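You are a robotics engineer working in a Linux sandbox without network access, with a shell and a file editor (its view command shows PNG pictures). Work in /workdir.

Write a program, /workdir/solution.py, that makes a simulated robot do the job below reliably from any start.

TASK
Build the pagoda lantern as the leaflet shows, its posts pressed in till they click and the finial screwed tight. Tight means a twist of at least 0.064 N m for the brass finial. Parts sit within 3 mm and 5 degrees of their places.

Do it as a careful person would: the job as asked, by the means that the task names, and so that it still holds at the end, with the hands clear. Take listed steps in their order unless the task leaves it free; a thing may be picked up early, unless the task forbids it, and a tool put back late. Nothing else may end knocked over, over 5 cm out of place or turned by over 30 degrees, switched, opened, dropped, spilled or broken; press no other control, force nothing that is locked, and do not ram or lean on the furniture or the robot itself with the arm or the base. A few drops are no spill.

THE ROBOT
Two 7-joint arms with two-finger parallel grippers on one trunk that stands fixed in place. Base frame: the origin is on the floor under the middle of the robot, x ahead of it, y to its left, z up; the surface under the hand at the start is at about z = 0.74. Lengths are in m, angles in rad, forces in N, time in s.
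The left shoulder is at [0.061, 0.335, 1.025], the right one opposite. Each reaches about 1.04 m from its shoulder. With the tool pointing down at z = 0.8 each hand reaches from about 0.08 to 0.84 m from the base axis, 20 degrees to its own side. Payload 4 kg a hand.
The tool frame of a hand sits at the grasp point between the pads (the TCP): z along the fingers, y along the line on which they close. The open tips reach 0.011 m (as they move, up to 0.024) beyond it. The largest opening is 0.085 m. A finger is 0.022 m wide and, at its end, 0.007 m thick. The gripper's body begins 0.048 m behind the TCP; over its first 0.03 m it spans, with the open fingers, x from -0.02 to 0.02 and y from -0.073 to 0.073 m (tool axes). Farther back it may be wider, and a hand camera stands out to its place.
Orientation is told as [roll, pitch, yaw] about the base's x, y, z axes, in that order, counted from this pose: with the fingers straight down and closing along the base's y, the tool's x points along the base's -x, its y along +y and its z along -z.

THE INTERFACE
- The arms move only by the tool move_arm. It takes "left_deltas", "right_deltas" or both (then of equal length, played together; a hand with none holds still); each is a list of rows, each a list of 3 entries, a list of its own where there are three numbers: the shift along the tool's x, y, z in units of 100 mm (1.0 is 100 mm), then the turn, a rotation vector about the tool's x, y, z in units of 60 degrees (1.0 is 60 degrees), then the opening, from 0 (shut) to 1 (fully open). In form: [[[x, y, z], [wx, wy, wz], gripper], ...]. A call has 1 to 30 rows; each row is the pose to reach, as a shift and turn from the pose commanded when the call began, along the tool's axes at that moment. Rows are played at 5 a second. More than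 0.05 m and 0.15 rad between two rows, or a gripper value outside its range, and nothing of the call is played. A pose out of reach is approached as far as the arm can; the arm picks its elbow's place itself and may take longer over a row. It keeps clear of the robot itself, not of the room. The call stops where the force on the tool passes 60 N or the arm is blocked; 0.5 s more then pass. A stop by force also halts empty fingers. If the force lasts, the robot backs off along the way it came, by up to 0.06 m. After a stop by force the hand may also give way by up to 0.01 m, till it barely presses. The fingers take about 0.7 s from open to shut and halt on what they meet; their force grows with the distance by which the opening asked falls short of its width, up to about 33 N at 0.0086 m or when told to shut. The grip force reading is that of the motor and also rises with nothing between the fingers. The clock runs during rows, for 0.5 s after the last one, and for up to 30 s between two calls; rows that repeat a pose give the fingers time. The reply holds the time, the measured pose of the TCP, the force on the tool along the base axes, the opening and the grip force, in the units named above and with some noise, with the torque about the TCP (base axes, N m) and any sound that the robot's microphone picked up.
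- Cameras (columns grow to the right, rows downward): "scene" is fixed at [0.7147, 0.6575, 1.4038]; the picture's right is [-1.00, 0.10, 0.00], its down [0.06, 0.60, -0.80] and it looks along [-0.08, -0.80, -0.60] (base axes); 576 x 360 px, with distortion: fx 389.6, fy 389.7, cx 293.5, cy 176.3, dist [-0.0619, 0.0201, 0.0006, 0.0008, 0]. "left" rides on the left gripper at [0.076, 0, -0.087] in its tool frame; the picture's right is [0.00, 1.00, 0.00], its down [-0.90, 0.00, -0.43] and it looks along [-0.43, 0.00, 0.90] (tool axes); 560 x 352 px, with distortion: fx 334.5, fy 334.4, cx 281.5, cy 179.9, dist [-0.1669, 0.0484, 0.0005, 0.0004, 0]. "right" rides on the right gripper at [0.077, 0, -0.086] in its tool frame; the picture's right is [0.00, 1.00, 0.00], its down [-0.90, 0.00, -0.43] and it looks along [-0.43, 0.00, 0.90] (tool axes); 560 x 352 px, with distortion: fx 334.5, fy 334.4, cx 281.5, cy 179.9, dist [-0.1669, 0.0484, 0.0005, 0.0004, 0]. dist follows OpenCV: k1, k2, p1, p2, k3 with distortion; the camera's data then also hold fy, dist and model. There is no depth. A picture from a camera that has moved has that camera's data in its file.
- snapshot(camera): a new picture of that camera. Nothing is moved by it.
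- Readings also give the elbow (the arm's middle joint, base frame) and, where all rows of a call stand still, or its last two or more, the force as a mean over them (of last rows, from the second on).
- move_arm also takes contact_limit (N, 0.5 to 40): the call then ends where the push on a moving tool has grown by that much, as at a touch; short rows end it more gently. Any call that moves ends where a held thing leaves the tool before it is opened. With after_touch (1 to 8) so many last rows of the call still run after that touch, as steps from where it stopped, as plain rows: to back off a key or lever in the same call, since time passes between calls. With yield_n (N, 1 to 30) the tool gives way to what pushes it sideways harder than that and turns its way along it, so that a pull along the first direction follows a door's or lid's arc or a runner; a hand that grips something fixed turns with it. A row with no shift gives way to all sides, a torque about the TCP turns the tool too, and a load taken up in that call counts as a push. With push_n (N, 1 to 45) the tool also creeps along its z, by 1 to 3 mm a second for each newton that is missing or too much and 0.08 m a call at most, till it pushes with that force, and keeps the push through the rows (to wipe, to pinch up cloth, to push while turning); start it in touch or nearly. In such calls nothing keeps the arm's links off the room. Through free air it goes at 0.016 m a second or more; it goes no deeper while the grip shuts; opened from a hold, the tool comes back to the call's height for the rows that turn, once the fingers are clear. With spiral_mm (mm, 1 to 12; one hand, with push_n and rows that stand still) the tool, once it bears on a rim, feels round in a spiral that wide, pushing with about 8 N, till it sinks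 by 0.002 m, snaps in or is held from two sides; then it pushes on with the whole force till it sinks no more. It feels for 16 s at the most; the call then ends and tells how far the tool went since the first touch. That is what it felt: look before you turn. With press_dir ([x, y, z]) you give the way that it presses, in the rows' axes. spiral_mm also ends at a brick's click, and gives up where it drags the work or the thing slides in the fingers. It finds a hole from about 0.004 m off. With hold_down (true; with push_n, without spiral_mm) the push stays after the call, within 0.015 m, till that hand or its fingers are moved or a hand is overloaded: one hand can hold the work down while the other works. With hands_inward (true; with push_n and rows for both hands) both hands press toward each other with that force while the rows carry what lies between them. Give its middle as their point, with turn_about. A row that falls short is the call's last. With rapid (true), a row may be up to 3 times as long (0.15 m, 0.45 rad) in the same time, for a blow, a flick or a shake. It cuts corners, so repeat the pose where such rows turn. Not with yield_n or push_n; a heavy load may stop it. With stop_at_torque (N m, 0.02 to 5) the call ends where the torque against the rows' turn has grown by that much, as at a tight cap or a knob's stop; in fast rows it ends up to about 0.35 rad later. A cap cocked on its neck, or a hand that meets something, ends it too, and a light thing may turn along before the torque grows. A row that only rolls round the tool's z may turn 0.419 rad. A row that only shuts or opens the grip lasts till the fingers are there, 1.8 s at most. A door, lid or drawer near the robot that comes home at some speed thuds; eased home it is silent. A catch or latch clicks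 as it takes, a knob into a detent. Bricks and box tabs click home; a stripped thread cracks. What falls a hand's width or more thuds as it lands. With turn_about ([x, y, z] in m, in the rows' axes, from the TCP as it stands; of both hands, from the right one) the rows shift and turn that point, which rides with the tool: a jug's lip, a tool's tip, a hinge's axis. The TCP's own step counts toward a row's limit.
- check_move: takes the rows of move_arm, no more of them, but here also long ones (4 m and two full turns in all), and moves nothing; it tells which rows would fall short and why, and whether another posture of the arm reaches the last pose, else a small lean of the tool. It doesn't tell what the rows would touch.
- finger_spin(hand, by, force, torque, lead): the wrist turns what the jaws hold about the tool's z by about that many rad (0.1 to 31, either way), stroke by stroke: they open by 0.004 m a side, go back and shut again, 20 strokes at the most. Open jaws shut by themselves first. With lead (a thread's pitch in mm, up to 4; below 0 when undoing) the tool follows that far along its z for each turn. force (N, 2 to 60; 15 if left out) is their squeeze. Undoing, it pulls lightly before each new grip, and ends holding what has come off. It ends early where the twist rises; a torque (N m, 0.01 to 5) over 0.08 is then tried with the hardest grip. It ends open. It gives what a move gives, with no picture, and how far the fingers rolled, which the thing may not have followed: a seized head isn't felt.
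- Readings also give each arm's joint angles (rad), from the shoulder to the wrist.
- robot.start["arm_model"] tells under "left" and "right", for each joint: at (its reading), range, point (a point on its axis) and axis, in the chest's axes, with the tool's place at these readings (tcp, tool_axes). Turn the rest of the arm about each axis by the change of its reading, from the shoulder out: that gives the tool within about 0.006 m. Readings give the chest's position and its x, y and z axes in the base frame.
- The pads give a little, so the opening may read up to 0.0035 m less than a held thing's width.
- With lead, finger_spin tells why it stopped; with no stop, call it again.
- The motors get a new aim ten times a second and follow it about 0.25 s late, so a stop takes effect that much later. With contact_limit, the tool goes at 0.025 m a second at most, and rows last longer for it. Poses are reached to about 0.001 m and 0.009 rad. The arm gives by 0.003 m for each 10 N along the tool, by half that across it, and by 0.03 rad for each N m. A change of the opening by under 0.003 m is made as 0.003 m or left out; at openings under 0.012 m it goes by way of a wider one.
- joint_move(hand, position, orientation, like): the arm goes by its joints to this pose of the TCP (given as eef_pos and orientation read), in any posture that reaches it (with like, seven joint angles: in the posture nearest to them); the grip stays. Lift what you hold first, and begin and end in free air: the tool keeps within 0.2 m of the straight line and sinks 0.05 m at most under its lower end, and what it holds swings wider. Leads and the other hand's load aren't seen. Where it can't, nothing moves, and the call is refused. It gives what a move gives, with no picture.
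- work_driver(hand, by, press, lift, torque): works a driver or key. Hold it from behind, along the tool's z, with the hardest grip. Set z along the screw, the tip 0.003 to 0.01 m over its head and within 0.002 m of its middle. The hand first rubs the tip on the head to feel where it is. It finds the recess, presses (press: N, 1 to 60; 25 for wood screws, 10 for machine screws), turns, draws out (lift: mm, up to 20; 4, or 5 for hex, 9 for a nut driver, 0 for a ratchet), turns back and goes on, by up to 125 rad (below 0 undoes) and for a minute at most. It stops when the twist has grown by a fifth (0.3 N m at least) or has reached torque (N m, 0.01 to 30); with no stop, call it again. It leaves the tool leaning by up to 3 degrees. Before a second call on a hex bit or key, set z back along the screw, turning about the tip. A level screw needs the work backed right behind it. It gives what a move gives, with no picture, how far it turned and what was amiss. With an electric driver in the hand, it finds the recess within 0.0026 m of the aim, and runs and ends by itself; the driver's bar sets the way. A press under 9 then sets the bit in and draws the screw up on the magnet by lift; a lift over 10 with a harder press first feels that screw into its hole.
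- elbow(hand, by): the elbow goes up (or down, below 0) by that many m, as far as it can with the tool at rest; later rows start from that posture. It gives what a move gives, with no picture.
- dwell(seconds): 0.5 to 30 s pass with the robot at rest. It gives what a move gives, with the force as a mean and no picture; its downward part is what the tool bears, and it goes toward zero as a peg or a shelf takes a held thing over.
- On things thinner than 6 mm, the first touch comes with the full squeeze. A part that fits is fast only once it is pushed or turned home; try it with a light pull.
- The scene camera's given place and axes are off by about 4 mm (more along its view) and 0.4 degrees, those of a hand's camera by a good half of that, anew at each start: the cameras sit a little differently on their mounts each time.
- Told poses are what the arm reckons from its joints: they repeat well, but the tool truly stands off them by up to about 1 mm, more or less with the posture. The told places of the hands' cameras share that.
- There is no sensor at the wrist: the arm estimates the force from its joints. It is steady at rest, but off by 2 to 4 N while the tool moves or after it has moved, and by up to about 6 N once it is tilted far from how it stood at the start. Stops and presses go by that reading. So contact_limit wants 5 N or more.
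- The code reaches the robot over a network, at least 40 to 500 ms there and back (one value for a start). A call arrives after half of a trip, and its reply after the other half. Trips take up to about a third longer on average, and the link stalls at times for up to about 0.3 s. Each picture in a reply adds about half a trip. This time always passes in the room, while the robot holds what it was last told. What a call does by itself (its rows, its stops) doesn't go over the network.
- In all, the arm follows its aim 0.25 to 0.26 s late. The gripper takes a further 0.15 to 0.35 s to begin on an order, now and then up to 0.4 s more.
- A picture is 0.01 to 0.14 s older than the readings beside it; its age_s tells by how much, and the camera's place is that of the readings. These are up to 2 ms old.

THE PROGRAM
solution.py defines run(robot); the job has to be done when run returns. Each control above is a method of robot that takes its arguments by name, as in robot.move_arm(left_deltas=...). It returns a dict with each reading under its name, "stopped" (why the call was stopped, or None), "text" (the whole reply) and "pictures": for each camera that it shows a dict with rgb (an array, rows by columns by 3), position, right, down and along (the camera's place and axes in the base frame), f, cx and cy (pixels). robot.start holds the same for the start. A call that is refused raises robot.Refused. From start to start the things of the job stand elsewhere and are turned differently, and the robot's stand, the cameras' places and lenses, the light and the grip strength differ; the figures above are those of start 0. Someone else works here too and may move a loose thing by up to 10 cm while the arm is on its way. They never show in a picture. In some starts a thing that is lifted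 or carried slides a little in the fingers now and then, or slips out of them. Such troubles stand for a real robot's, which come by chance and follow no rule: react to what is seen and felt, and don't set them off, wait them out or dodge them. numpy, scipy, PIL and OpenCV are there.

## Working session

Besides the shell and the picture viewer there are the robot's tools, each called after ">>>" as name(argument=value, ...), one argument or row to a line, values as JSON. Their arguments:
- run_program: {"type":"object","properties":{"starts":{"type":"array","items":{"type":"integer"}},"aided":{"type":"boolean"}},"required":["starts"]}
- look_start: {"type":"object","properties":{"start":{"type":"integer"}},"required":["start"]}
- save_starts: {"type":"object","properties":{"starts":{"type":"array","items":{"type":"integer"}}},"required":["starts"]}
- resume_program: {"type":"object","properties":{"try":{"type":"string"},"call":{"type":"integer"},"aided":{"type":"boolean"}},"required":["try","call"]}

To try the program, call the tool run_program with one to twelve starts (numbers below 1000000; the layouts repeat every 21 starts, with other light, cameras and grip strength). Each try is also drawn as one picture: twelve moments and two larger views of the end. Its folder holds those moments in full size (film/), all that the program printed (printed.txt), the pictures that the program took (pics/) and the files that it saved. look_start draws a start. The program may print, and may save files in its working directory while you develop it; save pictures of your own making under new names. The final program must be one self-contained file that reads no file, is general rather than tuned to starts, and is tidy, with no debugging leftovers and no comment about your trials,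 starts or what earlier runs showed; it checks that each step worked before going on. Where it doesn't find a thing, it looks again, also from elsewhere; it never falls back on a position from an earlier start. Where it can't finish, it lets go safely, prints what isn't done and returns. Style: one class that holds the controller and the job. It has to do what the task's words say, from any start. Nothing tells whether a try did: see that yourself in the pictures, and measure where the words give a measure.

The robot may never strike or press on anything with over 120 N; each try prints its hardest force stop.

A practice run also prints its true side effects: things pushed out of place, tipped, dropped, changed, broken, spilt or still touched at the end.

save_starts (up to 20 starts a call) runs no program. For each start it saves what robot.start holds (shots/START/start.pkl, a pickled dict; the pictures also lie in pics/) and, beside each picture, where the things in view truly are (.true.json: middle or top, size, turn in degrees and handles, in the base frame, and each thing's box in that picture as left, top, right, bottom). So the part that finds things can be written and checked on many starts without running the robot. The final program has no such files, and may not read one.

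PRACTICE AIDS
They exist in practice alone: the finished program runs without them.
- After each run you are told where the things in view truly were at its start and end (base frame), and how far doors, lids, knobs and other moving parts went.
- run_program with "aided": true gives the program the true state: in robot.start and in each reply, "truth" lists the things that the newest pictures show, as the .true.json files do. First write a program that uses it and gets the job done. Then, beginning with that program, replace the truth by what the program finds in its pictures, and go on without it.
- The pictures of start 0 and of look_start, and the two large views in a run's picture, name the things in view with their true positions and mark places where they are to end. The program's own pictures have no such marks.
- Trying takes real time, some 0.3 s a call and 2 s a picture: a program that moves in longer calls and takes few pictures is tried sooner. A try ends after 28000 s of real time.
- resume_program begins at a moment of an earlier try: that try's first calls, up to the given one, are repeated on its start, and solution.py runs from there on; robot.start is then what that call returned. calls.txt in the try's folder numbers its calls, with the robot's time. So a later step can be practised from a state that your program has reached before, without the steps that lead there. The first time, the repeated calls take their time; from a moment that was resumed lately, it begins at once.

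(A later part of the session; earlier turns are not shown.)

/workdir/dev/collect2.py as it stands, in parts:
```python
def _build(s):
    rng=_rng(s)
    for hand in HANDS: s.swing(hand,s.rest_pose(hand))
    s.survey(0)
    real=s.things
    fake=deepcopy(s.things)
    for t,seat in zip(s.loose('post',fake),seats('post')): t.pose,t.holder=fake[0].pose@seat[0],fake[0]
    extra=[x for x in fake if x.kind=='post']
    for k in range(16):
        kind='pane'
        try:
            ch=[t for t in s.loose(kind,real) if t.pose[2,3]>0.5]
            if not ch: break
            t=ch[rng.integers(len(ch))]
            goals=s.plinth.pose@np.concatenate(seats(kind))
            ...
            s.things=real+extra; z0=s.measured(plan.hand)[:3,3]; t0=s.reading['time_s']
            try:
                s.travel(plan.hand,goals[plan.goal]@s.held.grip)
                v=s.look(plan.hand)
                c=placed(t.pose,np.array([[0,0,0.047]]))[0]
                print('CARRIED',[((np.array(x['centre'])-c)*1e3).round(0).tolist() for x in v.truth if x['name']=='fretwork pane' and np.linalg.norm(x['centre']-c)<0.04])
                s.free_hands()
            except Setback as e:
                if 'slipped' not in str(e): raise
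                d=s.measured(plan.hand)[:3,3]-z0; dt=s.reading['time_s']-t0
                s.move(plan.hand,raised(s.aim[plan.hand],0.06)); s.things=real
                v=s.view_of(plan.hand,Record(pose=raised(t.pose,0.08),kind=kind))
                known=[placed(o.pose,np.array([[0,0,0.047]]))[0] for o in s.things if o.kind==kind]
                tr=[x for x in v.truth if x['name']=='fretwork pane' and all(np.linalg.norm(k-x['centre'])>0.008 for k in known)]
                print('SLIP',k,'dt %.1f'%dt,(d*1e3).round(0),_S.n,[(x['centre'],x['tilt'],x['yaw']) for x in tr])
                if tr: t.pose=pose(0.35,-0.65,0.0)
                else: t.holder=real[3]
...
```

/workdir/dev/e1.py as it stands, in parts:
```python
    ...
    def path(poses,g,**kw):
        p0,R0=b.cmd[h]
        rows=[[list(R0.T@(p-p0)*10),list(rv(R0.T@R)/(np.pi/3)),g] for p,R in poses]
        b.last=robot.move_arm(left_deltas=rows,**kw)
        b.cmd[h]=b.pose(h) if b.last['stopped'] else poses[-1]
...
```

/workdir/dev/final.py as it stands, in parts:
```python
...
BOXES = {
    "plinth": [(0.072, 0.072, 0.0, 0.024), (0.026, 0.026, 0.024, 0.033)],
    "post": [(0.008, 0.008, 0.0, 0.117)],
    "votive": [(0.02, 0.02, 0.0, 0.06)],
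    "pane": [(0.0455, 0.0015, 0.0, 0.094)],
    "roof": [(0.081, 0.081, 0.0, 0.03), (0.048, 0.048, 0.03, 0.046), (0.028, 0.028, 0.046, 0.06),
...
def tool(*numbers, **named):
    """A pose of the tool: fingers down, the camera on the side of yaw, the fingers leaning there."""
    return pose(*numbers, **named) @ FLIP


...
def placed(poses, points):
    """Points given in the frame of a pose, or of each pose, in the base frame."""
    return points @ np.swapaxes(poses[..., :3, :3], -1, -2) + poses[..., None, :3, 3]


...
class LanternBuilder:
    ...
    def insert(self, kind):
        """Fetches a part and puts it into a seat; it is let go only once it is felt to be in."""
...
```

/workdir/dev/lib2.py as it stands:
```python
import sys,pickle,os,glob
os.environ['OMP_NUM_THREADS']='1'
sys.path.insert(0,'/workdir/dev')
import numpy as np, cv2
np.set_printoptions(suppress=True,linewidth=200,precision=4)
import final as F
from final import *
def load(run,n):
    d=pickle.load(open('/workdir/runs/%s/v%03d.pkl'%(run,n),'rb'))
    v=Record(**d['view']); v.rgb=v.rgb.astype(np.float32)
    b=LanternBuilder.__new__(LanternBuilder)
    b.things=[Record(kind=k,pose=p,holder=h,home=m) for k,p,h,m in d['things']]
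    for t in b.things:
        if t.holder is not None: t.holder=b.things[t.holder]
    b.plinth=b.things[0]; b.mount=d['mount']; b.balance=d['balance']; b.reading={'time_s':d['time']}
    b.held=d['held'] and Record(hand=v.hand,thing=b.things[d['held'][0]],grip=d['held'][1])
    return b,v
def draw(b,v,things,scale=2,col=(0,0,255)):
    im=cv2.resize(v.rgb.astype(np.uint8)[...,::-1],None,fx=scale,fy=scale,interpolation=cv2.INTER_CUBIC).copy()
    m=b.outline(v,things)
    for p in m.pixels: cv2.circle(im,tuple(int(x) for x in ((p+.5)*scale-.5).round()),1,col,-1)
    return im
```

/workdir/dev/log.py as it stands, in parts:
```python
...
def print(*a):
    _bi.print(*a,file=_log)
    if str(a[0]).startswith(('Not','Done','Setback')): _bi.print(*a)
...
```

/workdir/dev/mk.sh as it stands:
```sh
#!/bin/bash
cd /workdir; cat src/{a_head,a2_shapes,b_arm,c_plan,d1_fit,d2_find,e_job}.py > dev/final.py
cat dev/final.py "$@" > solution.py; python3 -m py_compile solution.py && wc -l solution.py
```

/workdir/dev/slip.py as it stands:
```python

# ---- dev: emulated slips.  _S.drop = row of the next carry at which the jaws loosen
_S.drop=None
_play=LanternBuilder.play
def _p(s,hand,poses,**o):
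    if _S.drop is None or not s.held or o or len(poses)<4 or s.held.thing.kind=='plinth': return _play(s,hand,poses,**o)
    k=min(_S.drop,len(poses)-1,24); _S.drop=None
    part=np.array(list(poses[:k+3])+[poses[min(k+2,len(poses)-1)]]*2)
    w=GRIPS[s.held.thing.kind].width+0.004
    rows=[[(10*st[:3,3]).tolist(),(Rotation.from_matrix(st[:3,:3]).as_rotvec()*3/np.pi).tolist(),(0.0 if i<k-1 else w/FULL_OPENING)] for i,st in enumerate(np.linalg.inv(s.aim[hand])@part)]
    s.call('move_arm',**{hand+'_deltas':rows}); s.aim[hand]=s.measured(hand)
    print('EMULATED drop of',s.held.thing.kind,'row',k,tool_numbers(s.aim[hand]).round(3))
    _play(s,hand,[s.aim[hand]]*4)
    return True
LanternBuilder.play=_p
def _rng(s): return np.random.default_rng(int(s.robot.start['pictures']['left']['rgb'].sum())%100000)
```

>>> run_program(
  starts=[3,8,10,11,12,13,24,29,32],
  aided=true,
)

```text
start 3: the program ran to its end; ended at 130 s after 48 calls; force stops 0; side effects: lant pane1 is still touched; picture: runs/022_start3/film.png
truly, at the start (base frame, m): lantern plinth middle [0.613, 0.019, 0.756], turned -92.0 degrees; fretwork pane middle [0.619, 0.293, 0.793], turned -1.0 degrees; fretwork pane middle [0.619, 0.243, 0.793], turned -1.0 degrees; fretwork pane middle [0.618, 0.193, 0.793], turned -1.0 degrees; fretwork pane middle [0.618, 0.143, 0.793], turned -1.0 degrees; pink votive middle [0.751, 0.138, 0.77], turned 112.0 degrees; pagoda roof middle [0.784, -0.181, 0.784], turned -96.0 degrees; grooved post middle [0.554, -0.209, 0.808], turned -72.0 degrees; grooved post middle [0.573, -0.266, 0.808], turned -72.0 degrees; grooved post middle [0.63, -0.247, 0.808], turned -72.0 degrees; grooved post middle [0.611, -0.19, 0.808], turned -72.0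 degrees; brass finial middle [0.739, -0.04, 0.754], turned 71.0 degrees; pane block middle [0.618, 0.218, 0.753], turned -91.0 degrees; post block middle [0.592, -0.228, 0.751], turned -72.0 degrees; drip pan middle [0.61, -0.388, 0.765], turned -90.0 degrees; drip pan middle [0.61, -0.475, 0.765], turned -90.0 degrees
truly, at the end (base frame, m): lantern plinth middle [0.613, 0.019, 0.756], turned -92.0 degrees; fretwork pane middle [0.619, 0.292, 0.793], turned -1.0 degrees; fretwork pane middle [0.616, 0.068, 0.939], turned -2.0 degrees; fretwork pane middle [0.618, 0.192, 0.793], turned -1.0 degrees; fretwork pane middle [0.618, 0.142, 0.793], turned -1.0 degrees; pink votive middle [0.751, 0.138, 0.77], turned 112.0 degrees; pagoda roof middle [0.784, -0.181, 0.784], turned -96.0 degrees; grooved post middle [0.554, -0.209, 0.808], turned -72.0 degrees; grooved post middle [0.573, -0.266, 0.808], turned -72.0 degrees; grooved post middle [0.63, -0.247, 0.808], turned -72.0 degrees; grooved post middle [0.611, -0.19, 0.808], turned -72.0 degrees; brass finial middle [0.739, -0.04, 0.754], turned 71.0 degrees; pane block middle [0.618, 0.217, 0.753], turned -91.0 degrees; drip pan middle [0.61, -0.475, 0.765], turned -90.0 degrees; drip pan middle [0.61, -0.388, 0.765], turned -90.0 degrees; drip pan middle [0.61, -0.562, 0.765], turned -90.0 degrees
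CRASH solution.py", line 1290, in _look
    things=[(t.kind,t.pose,None if t.holder is None else [o is t.holder for o in s.things].index(True),t.home) for t in s.things],
                                                         ~~~~~~~~~~~~~~~~~~~~~~~~~~~~~~~~~~~~~~~^^^^^^
ValueError: True is not in list

start 8: the program ran to its end; ended at 123 s after 48 calls; force stops 0; side effects: lant pane2 is still touched; picture: runs/022_start8/film.png
truly, at the start (base frame, m): lantern plinth middle [0.71, -0.023, 0.756], turned 85.0 degrees; fretwork pane middle [0.597, 0.264, 0.793], turned 3.0 degrees; fretwork pane middle [0.6, 0.214, 0.793], turned 3.0 degrees; fretwork pane middle [0.603, 0.164, 0.793], turned 3.0 degrees; fretwork pane middle [0.605, 0.114, 0.793], turned 3.0 degrees; pink votive middle [0.805, 0.119, 0.77], turned -171.0 degrees; pagoda roof middle [0.768, -0.224, 0.784], turned -92.0 degrees; grooved post middle [0.572, -0.252, 0.808], turned -97.0 degrees; grooved post middle [0.565, -0.311, 0.808], turned -97.0 degrees; grooved post middle [0.624, -0.318, 0.808], turned -97.0 degrees; grooved post middle [0.631, -0.259, 0.808], turned -97.0 degrees; brass finial middle [0.592, -0.179, 0.754], turned -99.0 degrees; pane block middle [0.601, 0.189, 0.753], turned -87.0 degrees; post block middle [0.598, -0.285, 0.751], turned -97.0 degrees; drip pan middle [0.61, -0.438, 0.765], turned -90.0 degrees; drip pan middle [0.61, -0.525, 0.765], turned -90.0 degrees
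truly, at the end (base frame, m): lantern plinth middle [0.71, -0.023, 0.756], turned 85.0 degrees; fretwork pane middle [0.597, 0.265, 0.793], turned 3.0 degrees; fretwork pane middle [0.6, 0.215, 0.793], turned 3.0 degrees; fretwork pane middle [0.715, 0.026, 0.94], turned -5.0 degrees; fretwork pane middle [0.605, 0.115, 0.793], turned 3.0 degrees; pink votive middle [0.805, 0.119, 0.77], turned -171.0 degrees; pagoda roof middle [0.768, -0.224, 0.784], turned -92.0 degrees; grooved post middle [0.572, -0.252, 0.808], turned -97.0 degrees; grooved post middle [0.565, -0.311, 0.808], turned -97.0 degrees; grooved post middle [0.624, -0.318, 0.808], turned -97.0 degrees; grooved post middle [0.631, -0.259, 0.808], turned -97.0 degrees; brass finial middle [0.592, -0.179, 0.754], turned -99.0 degrees; drip pan middle [0.61, -0.438, 0.765], turned -90.0 degrees; drip pan middle [0.61, -0.525, 0.765], turned -90.0 degrees; pane block middle [0.601, 0.19, 0.753], turned -87.0 degrees; drip pan middle [0.688, -0.481, 0.765], turned -90.0 degrees
CRASH solution.py", line 1290, in _look
    things=[(t.kind,t.pose,None if t.holder is None else [o is t.holder for o in s.things].index(True),t.home) for t in s.things],
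                                                         ~~~~~~~~~~~~~~~~~~~~~~~~~~~~~~~~~~~~~~~^^^^^^
ValueError: True is not in list

start 10: the program ran to its end; ended at 126 s after 49 calls; force stops 0; side effects: lant pane3 is still touched; picture: runs/022_start10/film.png
truly, at the start (base frame, m): lantern plinth middle [0.645, -0.032, 0.756], turned -104.0 degrees; fretwork pane middle [0.597, 0.253, 0.793], turned 0.0 degrees; fretwork pane middle [0.597, 0.203, 0.793], turned 0.0 degrees; fretwork pane middle [0.597, 0.153, 0.793], turned 0.0 degrees; fretwork pane middle [0.597, 0.103, 0.793], turned 0.0 degrees; pink votive middle [0.746, 0.145, 0.77], turned 173.0 degrees; pagoda roof middle [0.77, -0.215, 0.784], turned -90.0 degrees; grooved post middle [0.573, -0.224, 0.808], turned -84.0 degrees; grooved post middle [0.579, -0.284, 0.808], turned -84.0 degrees; grooved post middle [0.639, -0.278, 0.808], turned -84.0 degrees; grooved post middle [0.633, -0.219, 0.808], turned -84.0 degrees; brass finial middle [0.786, 0.05, 0.754], turned -43.0 degrees; post block middle [0.606, -0.251, 0.751], turned -84.0 degrees; drip pan middle [0.61, -0.438, 0.765], turned -90.0 degrees; pane block middle [0.597, 0.178, 0.753], turned -90.0 degrees; drip pan middle [0.61, -0.525, 0.765], turned -90.0 degrees
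truly, at the end (base frame, m): lantern plinth middle [0.645, -0.032, 0.756], turned -104.0 degrees; fretwork pane middle [0.597, 0.253, 0.793], turned 0.0 degrees; fretwork pane middle [0.597, 0.203, 0.793], turned 0.0 degrees; fretwork pane middle [0.597, 0.153, 0.793], turned 0.0 degrees; fretwork pane middle [0.658, 0.016, 0.94], turned -14.0 degrees; pink votive middle [0.746, 0.145, 0.77], turned 173.0 degrees; pagoda roof middle [0.77, -0.215, 0.784], turned -90.0 degrees; grooved post middle [0.573, -0.224, 0.808], turned -84.0 degrees; grooved post middle [0.579, -0.284, 0.808], turned -84.0 degrees; grooved post middle [0.639, -0.278, 0.808], turned -84.0 degrees; grooved post middle [0.633, -0.219, 0.808], turned -84.0 degrees; brass finial middle [0.786, 0.05, 0.754], turned -43.0 degrees; pane block middle [0.597, 0.178, 0.753], turned -90.0 degrees; drip pan middle [0.61, -0.438, 0.765], turned -90.0 degrees; drip pan middle [0.61, -0.525, 0.765], turned -90.0 degrees; drip pan middle [0.688, -0.481, 0.765], turned -90.0 degrees
CRASH solution.py", line 1290, in _look
    things=[(t.kind,t.pose,None if t.holder is None else [o is t.holder for o in s.things].index(True),t.home) for t in s.things],
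                                                         ~~~~~~~~~~~~~~~~~~~~~~~~~~~~~~~~~~~~~~~^^^^^^
ValueError: True is not in list

start 11: the program ran to its end; ended at 133 s after 59 calls; force stops 0; side effects: lant pane3 is still touched; picture: runs/022_start11/film.png
truly, at the start (base frame, m): lantern plinth middle [0.642, 0.024, 0.756], turned -91.0 degrees; fretwork pane middle [0.636, 0.293, 0.793], turned 7.0 degrees; fretwork pane middle [0.642, 0.244, 0.793], turned 7.0 degrees; fretwork pane middle [0.648, 0.194, 0.793], turned 7.0 degrees; fretwork pane middle [0.654, 0.144, 0.793], turned 7.0 degrees; pink votive middle [0.837, 0.073, 0.77], turned 19.0 degrees; pagoda roof middle [0.815, -0.126, 0.784], turned -93.0 degrees; grooved post middle [0.587, -0.186, 0.808], turned -89.0 degrees; grooved post middle [0.588, -0.246, 0.808], turned -89.0 degrees; grooved post middle [0.648, -0.245, 0.808], turned -89.0 degrees; grooved post middle [0.647, -0.185, 0.808], turned -89.0 degrees; brass finial middle [0.764, 0.174, 0.754], turned -116.0 degrees; drip pan middle [0.66, -0.388, 0.765], turned -90.0 degrees; post block middle [0.618, -0.215, 0.751], turned -89.0 degrees; pane block middle [0.645, 0.219, 0.753], turned -83.0 degrees; drip pan middle [0.66, -0.475, 0.765], turned -90.0 degrees
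truly, at the end (base frame, m): lantern plinth middle [0.642, 0.024, 0.756], turned -91.0 degrees; fretwork pane middle [0.636, 0.293, 0.793], turned 7.0 degrees; fretwork pane middle [0.642, 0.026, 0.775], turned -1.0 degrees; fretwork pane middle [0.648, 0.194, 0.793], turned 7.0 degrees; fretwork pane middle [0.642, 0.075, 0.939], turned -1.0 degrees; pink votive middle [0.837, 0.073, 0.77], turned 19.0 degrees; pagoda roof middle [0.815, -0.126, 0.784], turned -93.0 degrees; grooved post middle [0.587, -0.186, 0.808], turned -89.0 degrees; grooved post middle [0.588, -0.246, 0.808], turned -89.0 degrees; grooved post middle [0.648, -0.245, 0.808], turned -89.0 degrees; grooved post middle [0.647, -0.185, 0.808], turned -89.0 degrees; brass finial middle [0.764, 0.174, 0.754], turned -116.0 degrees; pane block middle [0.645, 0.219, 0.753], turned -83.0 degrees; drip pan middle [0.66, -0.475, 0.765], turned -90.0 degrees; drip pan middle [0.66, -0.388, 0.765], turned -90.0 degrees; drip pan middle [0.66, -0.562, 0.765], turned -90.0 degrees
Setback the left hand was stopped on its way
Setback the pane is no longer where it was
CRASH solution.py", line 1290, in _look
    things=[(t.kind,t.pose,None if t.holder is None else [o is t.holder for o in s.things].index(True),t.home) for t in s.things],
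                                                         ~~~~~~~~~~~~~~~~~~~~~~~~~~~~~~~~~~~~~~~^^^^^^
ValueError: True is not in list

start 12: the program ran to its end; ended at 127 s after 49 calls; force stops 0; side effects: lant pane0 is still touched; picture: runs/022_start12/film.png
truly, at the start (base frame, m): lantern plinth middle [0.651, 0.014, 0.756], turned -175.0 degrees; fretwork pane middle [0.645, 0.305, 0.793], turned -7.0 degrees; fretwork pane middle [0.639, 0.256, 0.793], turned -7.0 degrees; fretwork pane middle [0.633, 0.206, 0.793], turned -7.0 degrees; fretwork pane middle [0.627, 0.157, 0.793], turned -7.0 degrees; pink votive middle [0.785, 0.021, 0.77], turned -6.0 degrees; pagoda roof middle [0.836, -0.179, 0.784], turned -88.0 degrees; grooved post middle [0.611, -0.136, 0.808], turned -69.0 degrees; grooved post middle [0.633, -0.192, 0.808], turned -69.0 degrees; grooved post middle [0.689, -0.17, 0.808], turned -69.0 degrees; grooved post middle [0.667, -0.114, 0.808], turned -69.0 degrees; brass finial middle [0.693, -0.285, 0.754], turned -83.0 degrees; pane block middle [0.636, 0.231, 0.753], turned -97.0 degrees; post block middle [0.65, -0.153, 0.751], turned -69.0 degrees; drip pan middle [0.66, -0.388, 0.765], turned -90.0 degrees
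truly, at the end (base frame, m): lantern plinth middle [0.651, 0.014, 0.756], turned -175.0 degrees; fretwork pane middle [0.646, 0.064, 0.938], turned 5.0 degrees; fretwork pane middle [0.639, 0.256, 0.793], turned -7.0 degrees; fretwork pane middle [0.633, 0.206, 0.793], turned -7.0 degrees; fretwork pane middle [0.627, 0.157, 0.793], turned -7.0 degrees; pink votive middle [0.785, 0.021, 0.77], turned -6.0 degrees; pagoda roof middle [0.836, -0.179, 0.784], turned -88.0 degrees; grooved post middle [0.611, -0.136, 0.808], turned -69.0 degrees; grooved post middle [0.633, -0.192, 0.808], turned -69.0 degrees; grooved post middle [0.689, -0.17, 0.808], turned -69.0 degrees; grooved post middle [0.667, -0.114, 0.808], turned -69.0 degrees; brass finial middle [0.693, -0.285, 0.754], turned -83.0 degrees; pane block middle [0.636, 0.231, 0.753], turned -97.0 degrees; drip pan middle [0.66, -0.475, 0.765], turned -90.0 degrees; post block middle [0.65, -0.153, 0.751], turned -69.0 degrees; drip pan middle [0.66, -0.388, 0.765], turned -90.0 degrees
CRASH solution.py", line 1290, in _look
    things=[(t.kind,t.pose,None if t.holder is None else [o is t.holder for o in s.things].index(True),t.home) for t in s.things],
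                                                         ~~~~~~~~~~~~~~~~~~~~~~~~~~~~~~~~~~~~~~~^^^^^^
ValueError: True is not in list

start 13: the program ran to its end; ended at 117 s after 46 calls; force stops 0; side effects: lant pane0 is still touched; picture: runs/022_start13/film.png
truly, at the start (base frame, m): lantern plinth middle [0.595, -0.106, 0.756], turned -92.0 degrees; fretwork pane middle [0.6, 0.169, 0.793], turned -4.0 degrees; fretwork pane middle [0.597, 0.119, 0.793], turned -4.0 degrees; fretwork pane middle [0.593, 0.07, 0.793], turned -4.0 degrees; fretwork pane middle [0.59, 0.02, 0.793], turned -4.0 degrees; pink votive middle [0.814, 0.135, 0.77], turned -135.0 degrees; pagoda roof middle [0.773, -0.263, 0.784], turned -90.0 degrees; grooved post middle [0.564, -0.321, 0.808], turned -85.0 degrees; grooved post middle [0.569, -0.381, 0.808], turned -85.0 degrees; grooved post middle [0.629, -0.376, 0.808], turned -85.0 degrees; grooved post middle [0.623, -0.316, 0.808], turned -85.0 degrees; brass finial middle [0.713, -0.042, 0.754], turned -106.0 degrees; post block middle [0.596, -0.348, 0.751], turned -85.0 degrees; drip pan middle [0.61, -0.488, 0.765], turned -90.0 degrees; pane block middle [0.595, 0.095, 0.753], turned -94.0 degrees; drip pan middle [0.61, -0.575, 0.765], turned -90.0 degrees
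truly, at the end (base frame, m): lantern plinth middle [0.595, -0.106, 0.756], turned -92.0 degrees; fretwork pane middle [0.598, -0.056, 0.94], turned -3.0 degrees; fretwork pane middle [0.597, 0.12, 0.793], turned -4.0 degrees; fretwork pane middle [0.593, 0.07, 0.793], turned -4.0 degrees; fretwork pane middle [0.59, 0.02, 0.793], turned -4.0 degrees; pink votive middle [0.814, 0.135, 0.77], turned -135.0 degrees; pagoda roof middle [0.773, -0.263, 0.784], turned -90.0 degrees; grooved post middle [0.564, -0.321, 0.808], turned -85.0 degrees; grooved post middle [0.569, -0.381, 0.808], turned -85.0 degrees; grooved post middle [0.629, -0.376, 0.808], turned -85.0 degrees; grooved post middle [0.623, -0.316, 0.808], turned -85.0 degrees; brass finial middle [0.713, -0.042, 0.754], turned -106.0 degrees; pane block middle [0.595, 0.095, 0.753], turned -94.0 degrees; drip pan middle [0.61, -0.488, 0.765], turned -90.0 degrees; post block middle [0.596, -0.348, 0.751], turned -85.0 degrees; drip pan middle [0.61, -0.575, 0.765], turned -90.0 degrees
CRASH solution.py", line 1290, in _look
    things=[(t.kind,t.pose,None if t.holder is None else [o is t.holder for o in s.things].index(True),t.home) for t in s.things],
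                                                         ~~~~~~~~~~~~~~~~~~~~~~~~~~~~~~~~~~~~~~~^^^^^^
ValueError: True is not in list

start 24: the program ran to its end; ended at 112 s after 48 calls; force stops 0; side effects: lant pane3 is still touched; picture: runs/022_start24/film.png
truly, at the start (base frame, m): lantern plinth middle [0.613, 0.019, 0.756], turned -92.0 degrees; fretwork pane middle [0.619, 0.293, 0.793], turned -1.0 degrees; fretwork pane middle [0.619, 0.243, 0.793], turned -1.0 degrees; fretwork pane middle [0.618, 0.193, 0.793], turned -1.0 degrees; fretwork pane middle [0.618, 0.143, 0.793], turned -1.0 degrees; pink votive middle [0.751, 0.138, 0.77], turned 112.0 degrees; pagoda roof middle [0.785, -0.18, 0.784], turned -96.0 degrees; grooved post middle [0.554, -0.208, 0.808], turned -72.0 degrees; grooved post middle [0.573, -0.265, 0.808], turned -72.0 degrees; grooved post middle [0.63, -0.247, 0.808], turned -72.0 degrees; grooved post middle [0.611, -0.19, 0.808], turned -72.0 degrees; brass finial middle [0.739, -0.04, 0.754], turned 71.0 degrees; post block middle [0.592, -0.228, 0.751], turned -72.0 degrees; drip pan middle [0.61, -0.388, 0.765], turned -90.0 degrees; drip pan middle [0.61, -0.475, 0.765], turned -90.0 degrees; drip pan middle [0.688, -0.431, 0.765], turned -90.0 degrees
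truly, at the end (base frame, m): lantern plinth middle [0.613, 0.019, 0.756], turned -92.0 degrees; fretwork pane middle [0.619, 0.293, 0.793], turned -1.0 degrees; fretwork pane middle [0.619, 0.243, 0.793], turned -1.0 degrees; fretwork pane middle [0.618, 0.193, 0.793], turned -1.0 degrees; fretwork pane middle [0.613, 0.069, 0.939], turned -2.0 degrees; pink votive middle [0.751, 0.138, 0.77], turned 112.0 degrees; pagoda roof middle [0.785, -0.18, 0.784], turned -96.0 degrees; grooved post middle [0.554, -0.208, 0.808], turned -72.0 degrees; grooved post middle [0.573, -0.265, 0.808], turned -72.0 degrees; grooved post middle [0.63, -0.247, 0.808], turned -72.0 degrees; grooved post middle [0.611, -0.19, 0.808], turned -72.0 degrees; brass finial middle [0.739, -0.04, 0.754], turned 71.0 degrees; pane block middle [0.618, 0.218, 0.753], turned -91.0 degrees; drip pan middle [0.61, -0.475, 0.765], turned -90.0 degrees; drip pan middle [0.61, -0.388, 0.765], turned -90.0 degrees; drip pan middle [0.61, -0.562, 0.765], turned -90.0 degrees
CRASH solution.py", line 1290, in _look
    things=[(t.kind,t.pose,None if t.holder is None else [o is t.holder for o in s.things].index(True),t.home) for t in s.things],
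                                                         ~~~~~~~~~~~~~~~~~~~~~~~~~~~~~~~~~~~~~~~^^^^^^
ValueError: True is not in list

start 29: the program ran to its end; ended at 145 s after 49 calls; force stops 0; side effects: lant pane2 is still touched; picture: runs/022_start29/film.png
truly, at the start (base frame, m): lantern plinth middle [0.71, -0.023, 0.756], turned 85.0 degrees; fretwork pane middle [0.597, 0.264, 0.793], turned 3.0 degrees; fretwork pane middle [0.6, 0.214, 0.793], turned 3.0 degrees; fretwork pane middle [0.603, 0.164, 0.793], turned 3.0 degrees; fretwork pane middle [0.605, 0.114, 0.793], turned 3.0 degrees; pink votive middle [0.805, 0.119, 0.77], turned -171.0 degrees; pagoda roof middle [0.768, -0.224, 0.784], turned -92.0 degrees; grooved post middle [0.572, -0.252, 0.808], turned -97.0 degrees; grooved post middle [0.565, -0.311, 0.808], turned -97.0 degrees; grooved post middle [0.624, -0.318, 0.808], turned -97.0 degrees; grooved post middle [0.631, -0.259, 0.808], turned -97.0 degrees; brass finial middle [0.592, -0.179, 0.754], turned -99.0 degrees; post block middle [0.598, -0.285, 0.751], turned -97.0 degrees; drip pan middle [0.61, -0.438, 0.765], turned -90.0 degrees; pane block middle [0.601, 0.189, 0.753], turned -87.0 degrees; drip pan middle [0.61, -0.525, 0.765], turned -90.0 degrees
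truly, at the end (base frame, m): lantern plinth middle [0.71, -0.023, 0.756], turned 85.0 degrees; fretwork pane middle [0.597, 0.264, 0.793], turned 3.0 degrees; fretwork pane middle [0.6, 0.214, 0.793], turned 3.0 degrees; fretwork pane middle [0.713, 0.027, 0.94], turned -5.0 degrees; fretwork pane middle [0.605, 0.114, 0.793], turned 3.0 degrees; pink votive middle [0.805, 0.119, 0.77], turned -171.0 degrees; pagoda roof middle [0.768, -0.224, 0.784], turned -92.0 degrees; grooved post middle [0.572, -0.252, 0.808], turned -97.0 degrees; grooved post middle [0.565, -0.311, 0.808], turned -97.0 degrees; grooved post middle [0.624, -0.318, 0.808], turned -97.0 degrees; grooved post middle [0.631, -0.259, 0.808], turned -97.0 degrees; brass finial middle [0.592, -0.179, 0.754], turned -99.0 degrees; drip pan middle [0.61, -0.438, 0.765], turned -90.0 degrees; drip pan middle [0.61, -0.525, 0.765], turned -90.0 degrees; pane block middle [0.601, 0.189, 0.753], turned -87.0 degrees; drip pan middle [0.688, -0.481, 0.765], turned -90.0 degrees
CRASH solution.py", line 1290, in _look
    things=[(t.kind,t.pose,None if t.holder is None else [o is t.holder for o in s.things].index(True),t.home) for t in s.things],
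                                                         ~~~~~~~~~~~~~~~~~~~~~~~~~~~~~~~~~~~~~~~^^^^^^
ValueError: True is not in list

start 32: the program ran to its end; ended at 127 s after 49 calls; force stops 0; side effects: lant pane0 is still touched; picture: runs/022_start32/film.png
truly, at the start (base frame, m): lantern plinth middle [0.642, 0.025, 0.756], turned -91.0 degrees; fretwork pane middle [0.636, 0.294, 0.793], turned 7.0 degrees; fretwork pane middle [0.642, 0.244, 0.793], turned 7.0 degrees; fretwork pane middle [0.648, 0.194, 0.793], turned 7.0 degrees; fretwork pane middle [0.654, 0.145, 0.793], turned 7.0 degrees; pink votive middle [0.837, 0.073, 0.77], turned 19.0 degrees; pagoda roof middle [0.815, -0.126, 0.784], turned -93.0 degrees; grooved post middle [0.587, -0.185, 0.808], turned -89.0 degrees; grooved post middle [0.588, -0.245, 0.808], turned -89.0 degrees; grooved post middle [0.648, -0.244, 0.808], turned -89.0 degrees; grooved post middle [0.647, -0.184, 0.808], turned -89.0 degrees; brass finial middle [0.764, 0.174, 0.754], turned -116.0 degrees; post block middle [0.618, -0.215, 0.751], turned -89.0 degrees; pane block middle [0.645, 0.219, 0.753], turned -83.0 degrees; drip pan middle [0.66, -0.388, 0.765], turned -90.0 degrees
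truly, at the end (base frame, m): lantern plinth middle [0.642, 0.025, 0.756], turned -91.0 degrees; fretwork pane middle [0.644, 0.075, 0.94], turned -1.0 degrees; fretwork pane middle [0.642, 0.244, 0.793], turned 7.0 degrees; fretwork pane middle [0.648, 0.194, 0.793], turned 7.0 degrees; fretwork pane middle [0.654, 0.145, 0.793], turned 7.0 degrees; pink votive middle [0.837, 0.073, 0.77], turned 19.0 degrees; pagoda roof middle [0.815, -0.126, 0.784], turned -93.0 degrees; grooved post middle [0.587, -0.185, 0.808], turned -89.0 degrees; grooved post middle [0.588, -0.245, 0.808], turned -89.0 degrees; grooved post middle [0.648, -0.244, 0.808], turned -89.0 degrees; grooved post middle [0.647, -0.184, 0.808], turned -89.0 degrees; brass finial middle [0.764, 0.174, 0.754], turned -116.0 degrees; pane block middle [0.645, 0.219, 0.753], turned -83.0 degrees; drip pan middle [0.66, -0.475, 0.765], turned -90.0 degrees; drip pan middle [0.66, -0.388, 0.765], turned -90.0 degrees; drip pan middle [0.66, -0.562, 0.765], turned -90.0 degrees
CRASH solution.py", line 1290, in _look
    things=[(t.kind,t.pose,None if t.holder is None else [o is t.holder for o in s.things].index(True),t.home) for t in s.things],
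                                                         ~~~~~~~~~~~~~~~~~~~~~~~~~~~~~~~~~~~~~~~^^^^^^
ValueError: True is not in list
```

```bash
cd /workdir; tail -22 runs/022_start11/log.txt | head -12 | cut -c1-200; awk '$2>95 && $2<122 {print $1,$2,"|",$10,$11,$12,$13,$14,$15,"|",$16}' runs/022_start11/q.txt; sed -i 's/t.pose,t.holder=fake\[0\].pose@seat\[0\],fake\[0\]/t.pose,t.holder=fake[0].pose@seat[0],None/' dev/collect2.py; sed -i "s/if 'slipped' not in str(e): raise/if 'slipped' not in str(e) and 'left the tool' not in s.reading['text']: raise\n                if s.held: t.pose,s.held=s.held.origin,None/" dev/collect2.py; dev/mk.sh dev/log.py dev/slip.py dev/collect2.py
```

```text
Setback the pane is no longer where it was
 124.2   fit v20 pane block q 0.91 d [-0.2  0.4  0. ] err [-0.  -0.6 -0. ] tilt 0
 124.2   fit v20 pane q 0.77 d [-0.6 -0.2 -0. ] err [-0.5 -0.3 -0. ] tilt 0
 129.7   fit v21 pane q 1.00 d [-0.3 -0.3 -0. ] err [-0.1 -0.7  0.5] tilt 0
 129.7 take pane left True cost 0.1 [0.651, 0.143, 0.836, 0.123, 0.2, -0.0] op 0.0030 cpu 26
Traceback (most recent call last):
  File "solution.py", line 1320, in run
    try: _run(_Robot(robot))
         ~~~~^^^^^^^^^^^^^^^
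  File "solution.py", line 1255, in run
    LanternBuilder(robot).build()
    ~~~~~~~~~~~~~~~~~~~~~~~~~~~^^
left 105.6 | 0.6392 0.2426 0.8808 0.1206 0.199 0.0 | 0.0851
left 107.6 | 0.6391 0.2425 0.8808 0.1226 0.199 0.0 | 0.0182
left 107.6 | 0.6391 0.2425 0.8808 0.1226 0.199 0.0 | 0.0182
left 108.9 | 0.6391 0.2425 0.8809 0.1226 0.199 0.0 | 0.0182
left 111.3 | 0.6386 0.2424 0.8362 0.1226 0.199 0.0 | 0.0182
left 113.1 | 0.6386 0.2425 0.8361 0.1226 0.199 0.0 | 0.003
left 113.1 | 0.6386 0.2425 0.8361 0.1226 0.199 0.0 | 0.003
left 116.5 | 0.6385 0.0738 0.9831 -0.0136 0.201 -0.004 | 0.0
left 117.1 | 0.6384 0.0751 0.9904 -0.0126 0.202 -0.005 | 0.0
left 120.1 | 0.6387 0.243 0.881 0.1226 0.197 -0.002 | 0.0
left 121.7 | 0.6386 0.2427 0.8811 0.1226 0.197 -0.002 | 0.0179
left 121.7 | 0.6386 0.2427 0.8811 0.1226 0.197 -0.002 | 0.0179
1378 solution.py
```

```bash
cd /workdir; awk '$1>110 && $1<123 || /Setback|SLIP|CARR/' runs/022_start11/log.txt | cut -c1-200; tail -32 runs/022_start11/calls.txt | head -24
```

```text
 113.1   fit v18 pane q 1.00 d [ 0.3 -0.7 -0. ] err [-0.1 -0.8  0.3] tilt 0
 113.1 take pane left True cost 0.1 [0.639, 0.242, 0.836, 0.122, 0.2, -0.0] op 0.0030 cpu 25
 116.5 call move_arm ['heard: thud']
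 117.1 call move_arm ['stopped in row 1 (left hand): the held thing left the tool; the commanded pose is now the measured one']
Setback the left hand was stopped on its way
 121.7   fit v19 pane q 0.44 d [1.2 0.5 0. ] err [-5.4 49.2 -0. ] tilt 0
Setback the pane is no longer where it was
28 59.7 s snapshot
29 66.1 s move_arm
30 67.3 s move_arm
31 71.9 s move_arm
32 72.9 s move_arm
33 73.0 s snapshot
34 76.2 s move_arm
35 76.3 s snapshot
36 78.6 s move_arm
37 78.7 s snapshot
38 81.9 s move_arm
39 82.0 s snapshot
40 105.6 s move_arm
41 107.6 s move_arm
42 107.7 s snapshot
43 108.9 s move_arm
44 111.3 s move_arm
45 113.1 s move_arm
46 113.2 s snapshot
47 116.5 s move_arm
48 117.1 s move_arm
49 120.1 s move_arm
50 121.7 s move_arm
51 121.8 s snapshot
```

View /workdir/view/drop_post.png

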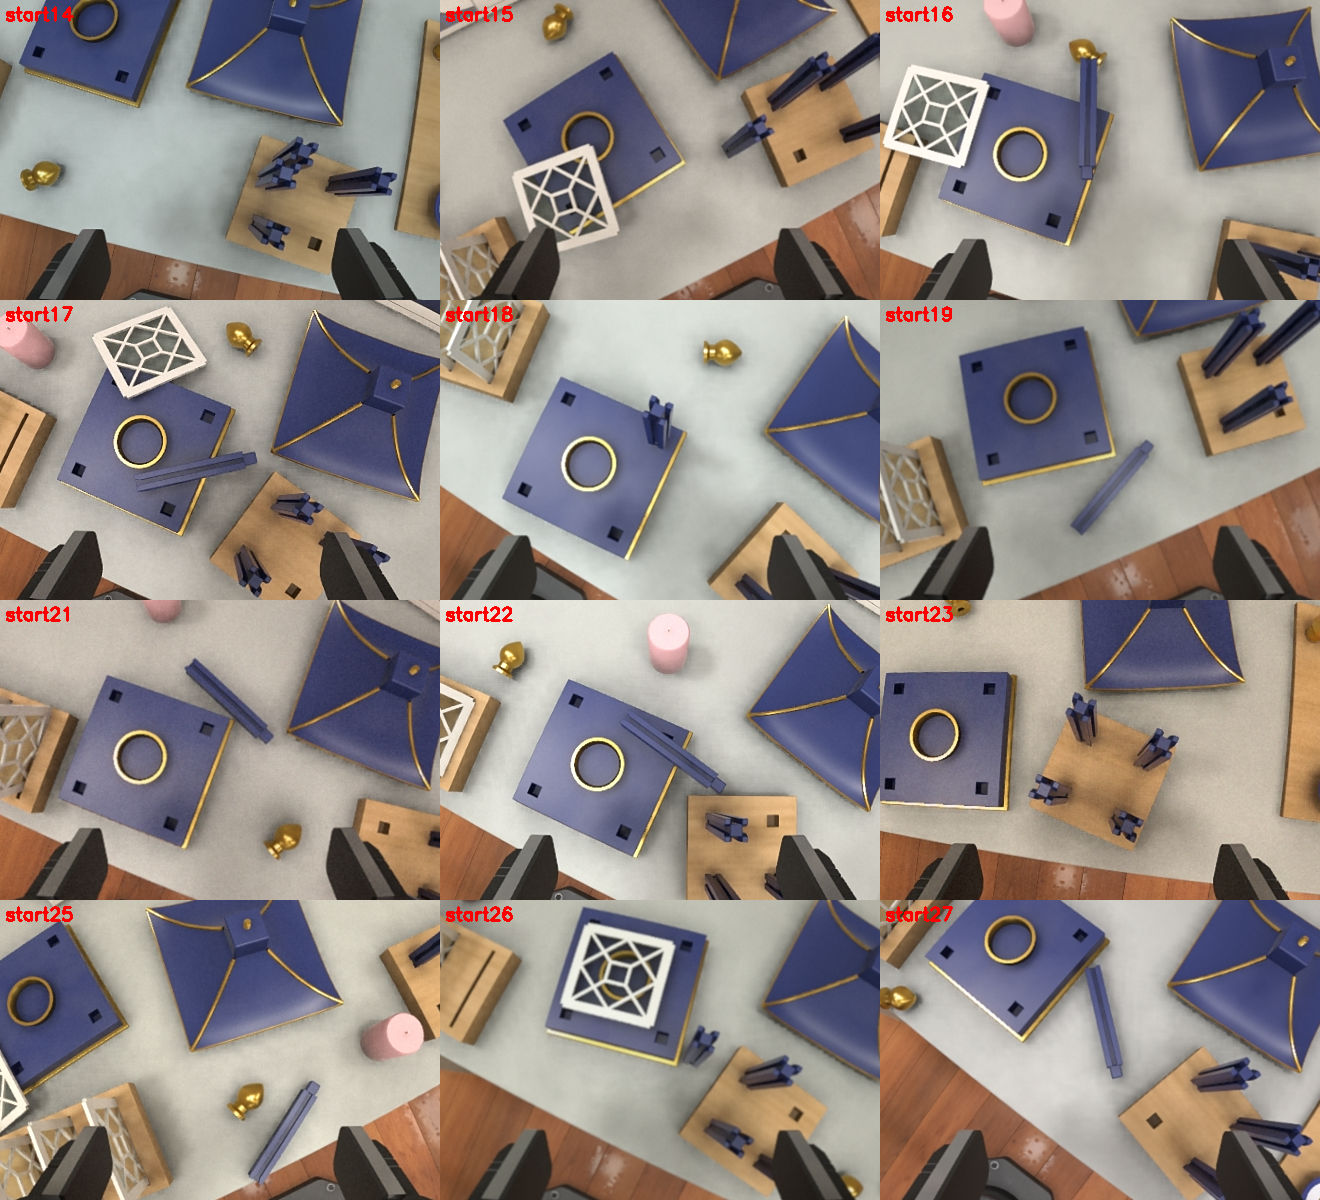

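```bash
cd /workdir
cat > /tmp/a.py <<'E'
import sys; sys.path.insert(0,'/workdir/dev')
from lib2 import *
# slides: true centre minus predicted, for held things seen above the seat
N={'grooved post':'post','fretwork pane':'pane','pink votive':'votive','pagoda roof':'roof','brass finial':'finial'}
for d in sorted(glob.glob('/workdir/runs/020_*')):
    run=os.path.basename(d); prev=None
    for f in sorted(glob.glob(d+'/v*.pkl'))[16:]:
        n=int(f[-7:-4]); b,v=load(run,n)
        if not b.held: prev=None; continue
        t=b.held.thing; c=placed(t.pose,np.array([[0,0,BOXES[t.kind][-1][3]/2]]))[0]
        ts=[x for x in v.truth if N.get(x['name'])==t.kind]
        if not ts: continue
        x=min(ts,key=lambda x:np.linalg.norm(c-x['centre'])); e=(x['centre']-c)*1e3
        if prev is not None and np.linalg.norm(e-prev)>3: print(run,n,t.kind,(e-prev).round(1),'tilt',x['tilt'],'tool z',v.tool[:3,2].round(2))
        prev=e
E
python3 /tmp/a.py
```

```text
020_start10 21 post [ 0.9  0.  -4.3] tilt 1 tool z [ 0.3  -0.07 -0.95]
020_start10 27 post [-1.  -0.7 -3.7] tilt 0 tool z [ 0.03  0.1  -0.99]
020_start11 62 roof [-0.6 -0.2 -5.8] tilt 0 tool z [ 0.38 -0.   -0.92]
020_start13 51 pane [-0.8 -0.8 -6. ] tilt 0 tool z [-0.   -0.1  -0.99]
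020_start3 47 pane [-4.6 -0.1 -0.2] tilt 0 tool z [-0.01 -0.2  -0.98]
020_start8 44 post [ 1.   0.2 -8.9] tilt 1 tool z [ 0.46 -0.14 -0.88]
020_start8 45 post [-0.6 -0.2  7.5] tilt 1 tool z [ 0.46 -0.14 -0.88]
```

```bash
cd /workdir; ls; ls src dev runs | head -120; wc -l src/*; cat dev/mk.sh
```

```text
__pycache__
dev
pics
runs
sheet.py
shots
solution.py
src
start0
view
dev:
a2_param.py
base.py
cam.py
col.pkl
collect.py
collect2.py
crop.py
drops.py
e1.py
final.py
fit1.py
geo_finial.json
geo_pane.json
geo_pane_block.json
geo_plinth.json
geo_post.json
geo_post_block.json
geo_roof.json
geo_votive.json
idx.py
lib.py
lib2.py
log.py
mk.sh
mont.py
ortho.py
slip.py
src_old
t_cal.py
t_col.py
t_col2.py
t_dbg.py
t_find.py
t_geo.py
t_job.py
t_loc.py
t_loc2.py
t_ov.py
t_plan.py
t_show.py
truthworld.py
vmont.py

runs:
002_start1
003_start0
004_start0
005_start0
006_start0
007_start1
008_start1
009_start1
010_start1
011_start1
012_start1
013_start1
014_start1
015_start2
015_start4
016_start2
016_start4
017_start0
017_start1
017_start10
017_start11
017_start12
017_start2
017_start3
017_start5
017_start6
017_start7
017_start8
017_start9
018_start0
018_start1
018_start10
018_start11
018_start2
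018_start3
018_start6
018_start7
018_start8
018_start9
019_start0
019_start6
020_start1
020_start10
020_start11
020_start12
020_start13
020_start2
020_start3
020_start4
020_start5
020_start7
020_start8
020_start9
021_start14
021_start15
021_start16
021_start17
021_start18
021_start19
021_start21
021_start22
021_start23
021_start25
021_start26
021_start27
022_start10
022_start11
022_start12
022_start13
022_start24
022_start29
022_start3
022_start32
022_start8

  123 src/a2_shapes.py
  192 src/a_head.py
  130 src/b_arm.py
  242 src/c_plan.py
  118 src/d1_fit.py
  141 src/d2_find.py
  309 src/e_job.py
 1255 total
#!/bin/bash
cd /workdir; cat src/{a_head,a2_shapes,b_arm,c_plan,d1_fit,d2_find,e_job}.py > dev/final.py
cat dev/final.py "$@" > solution.py; python3 -m py_compile solution.py && wc -l solution.py
```

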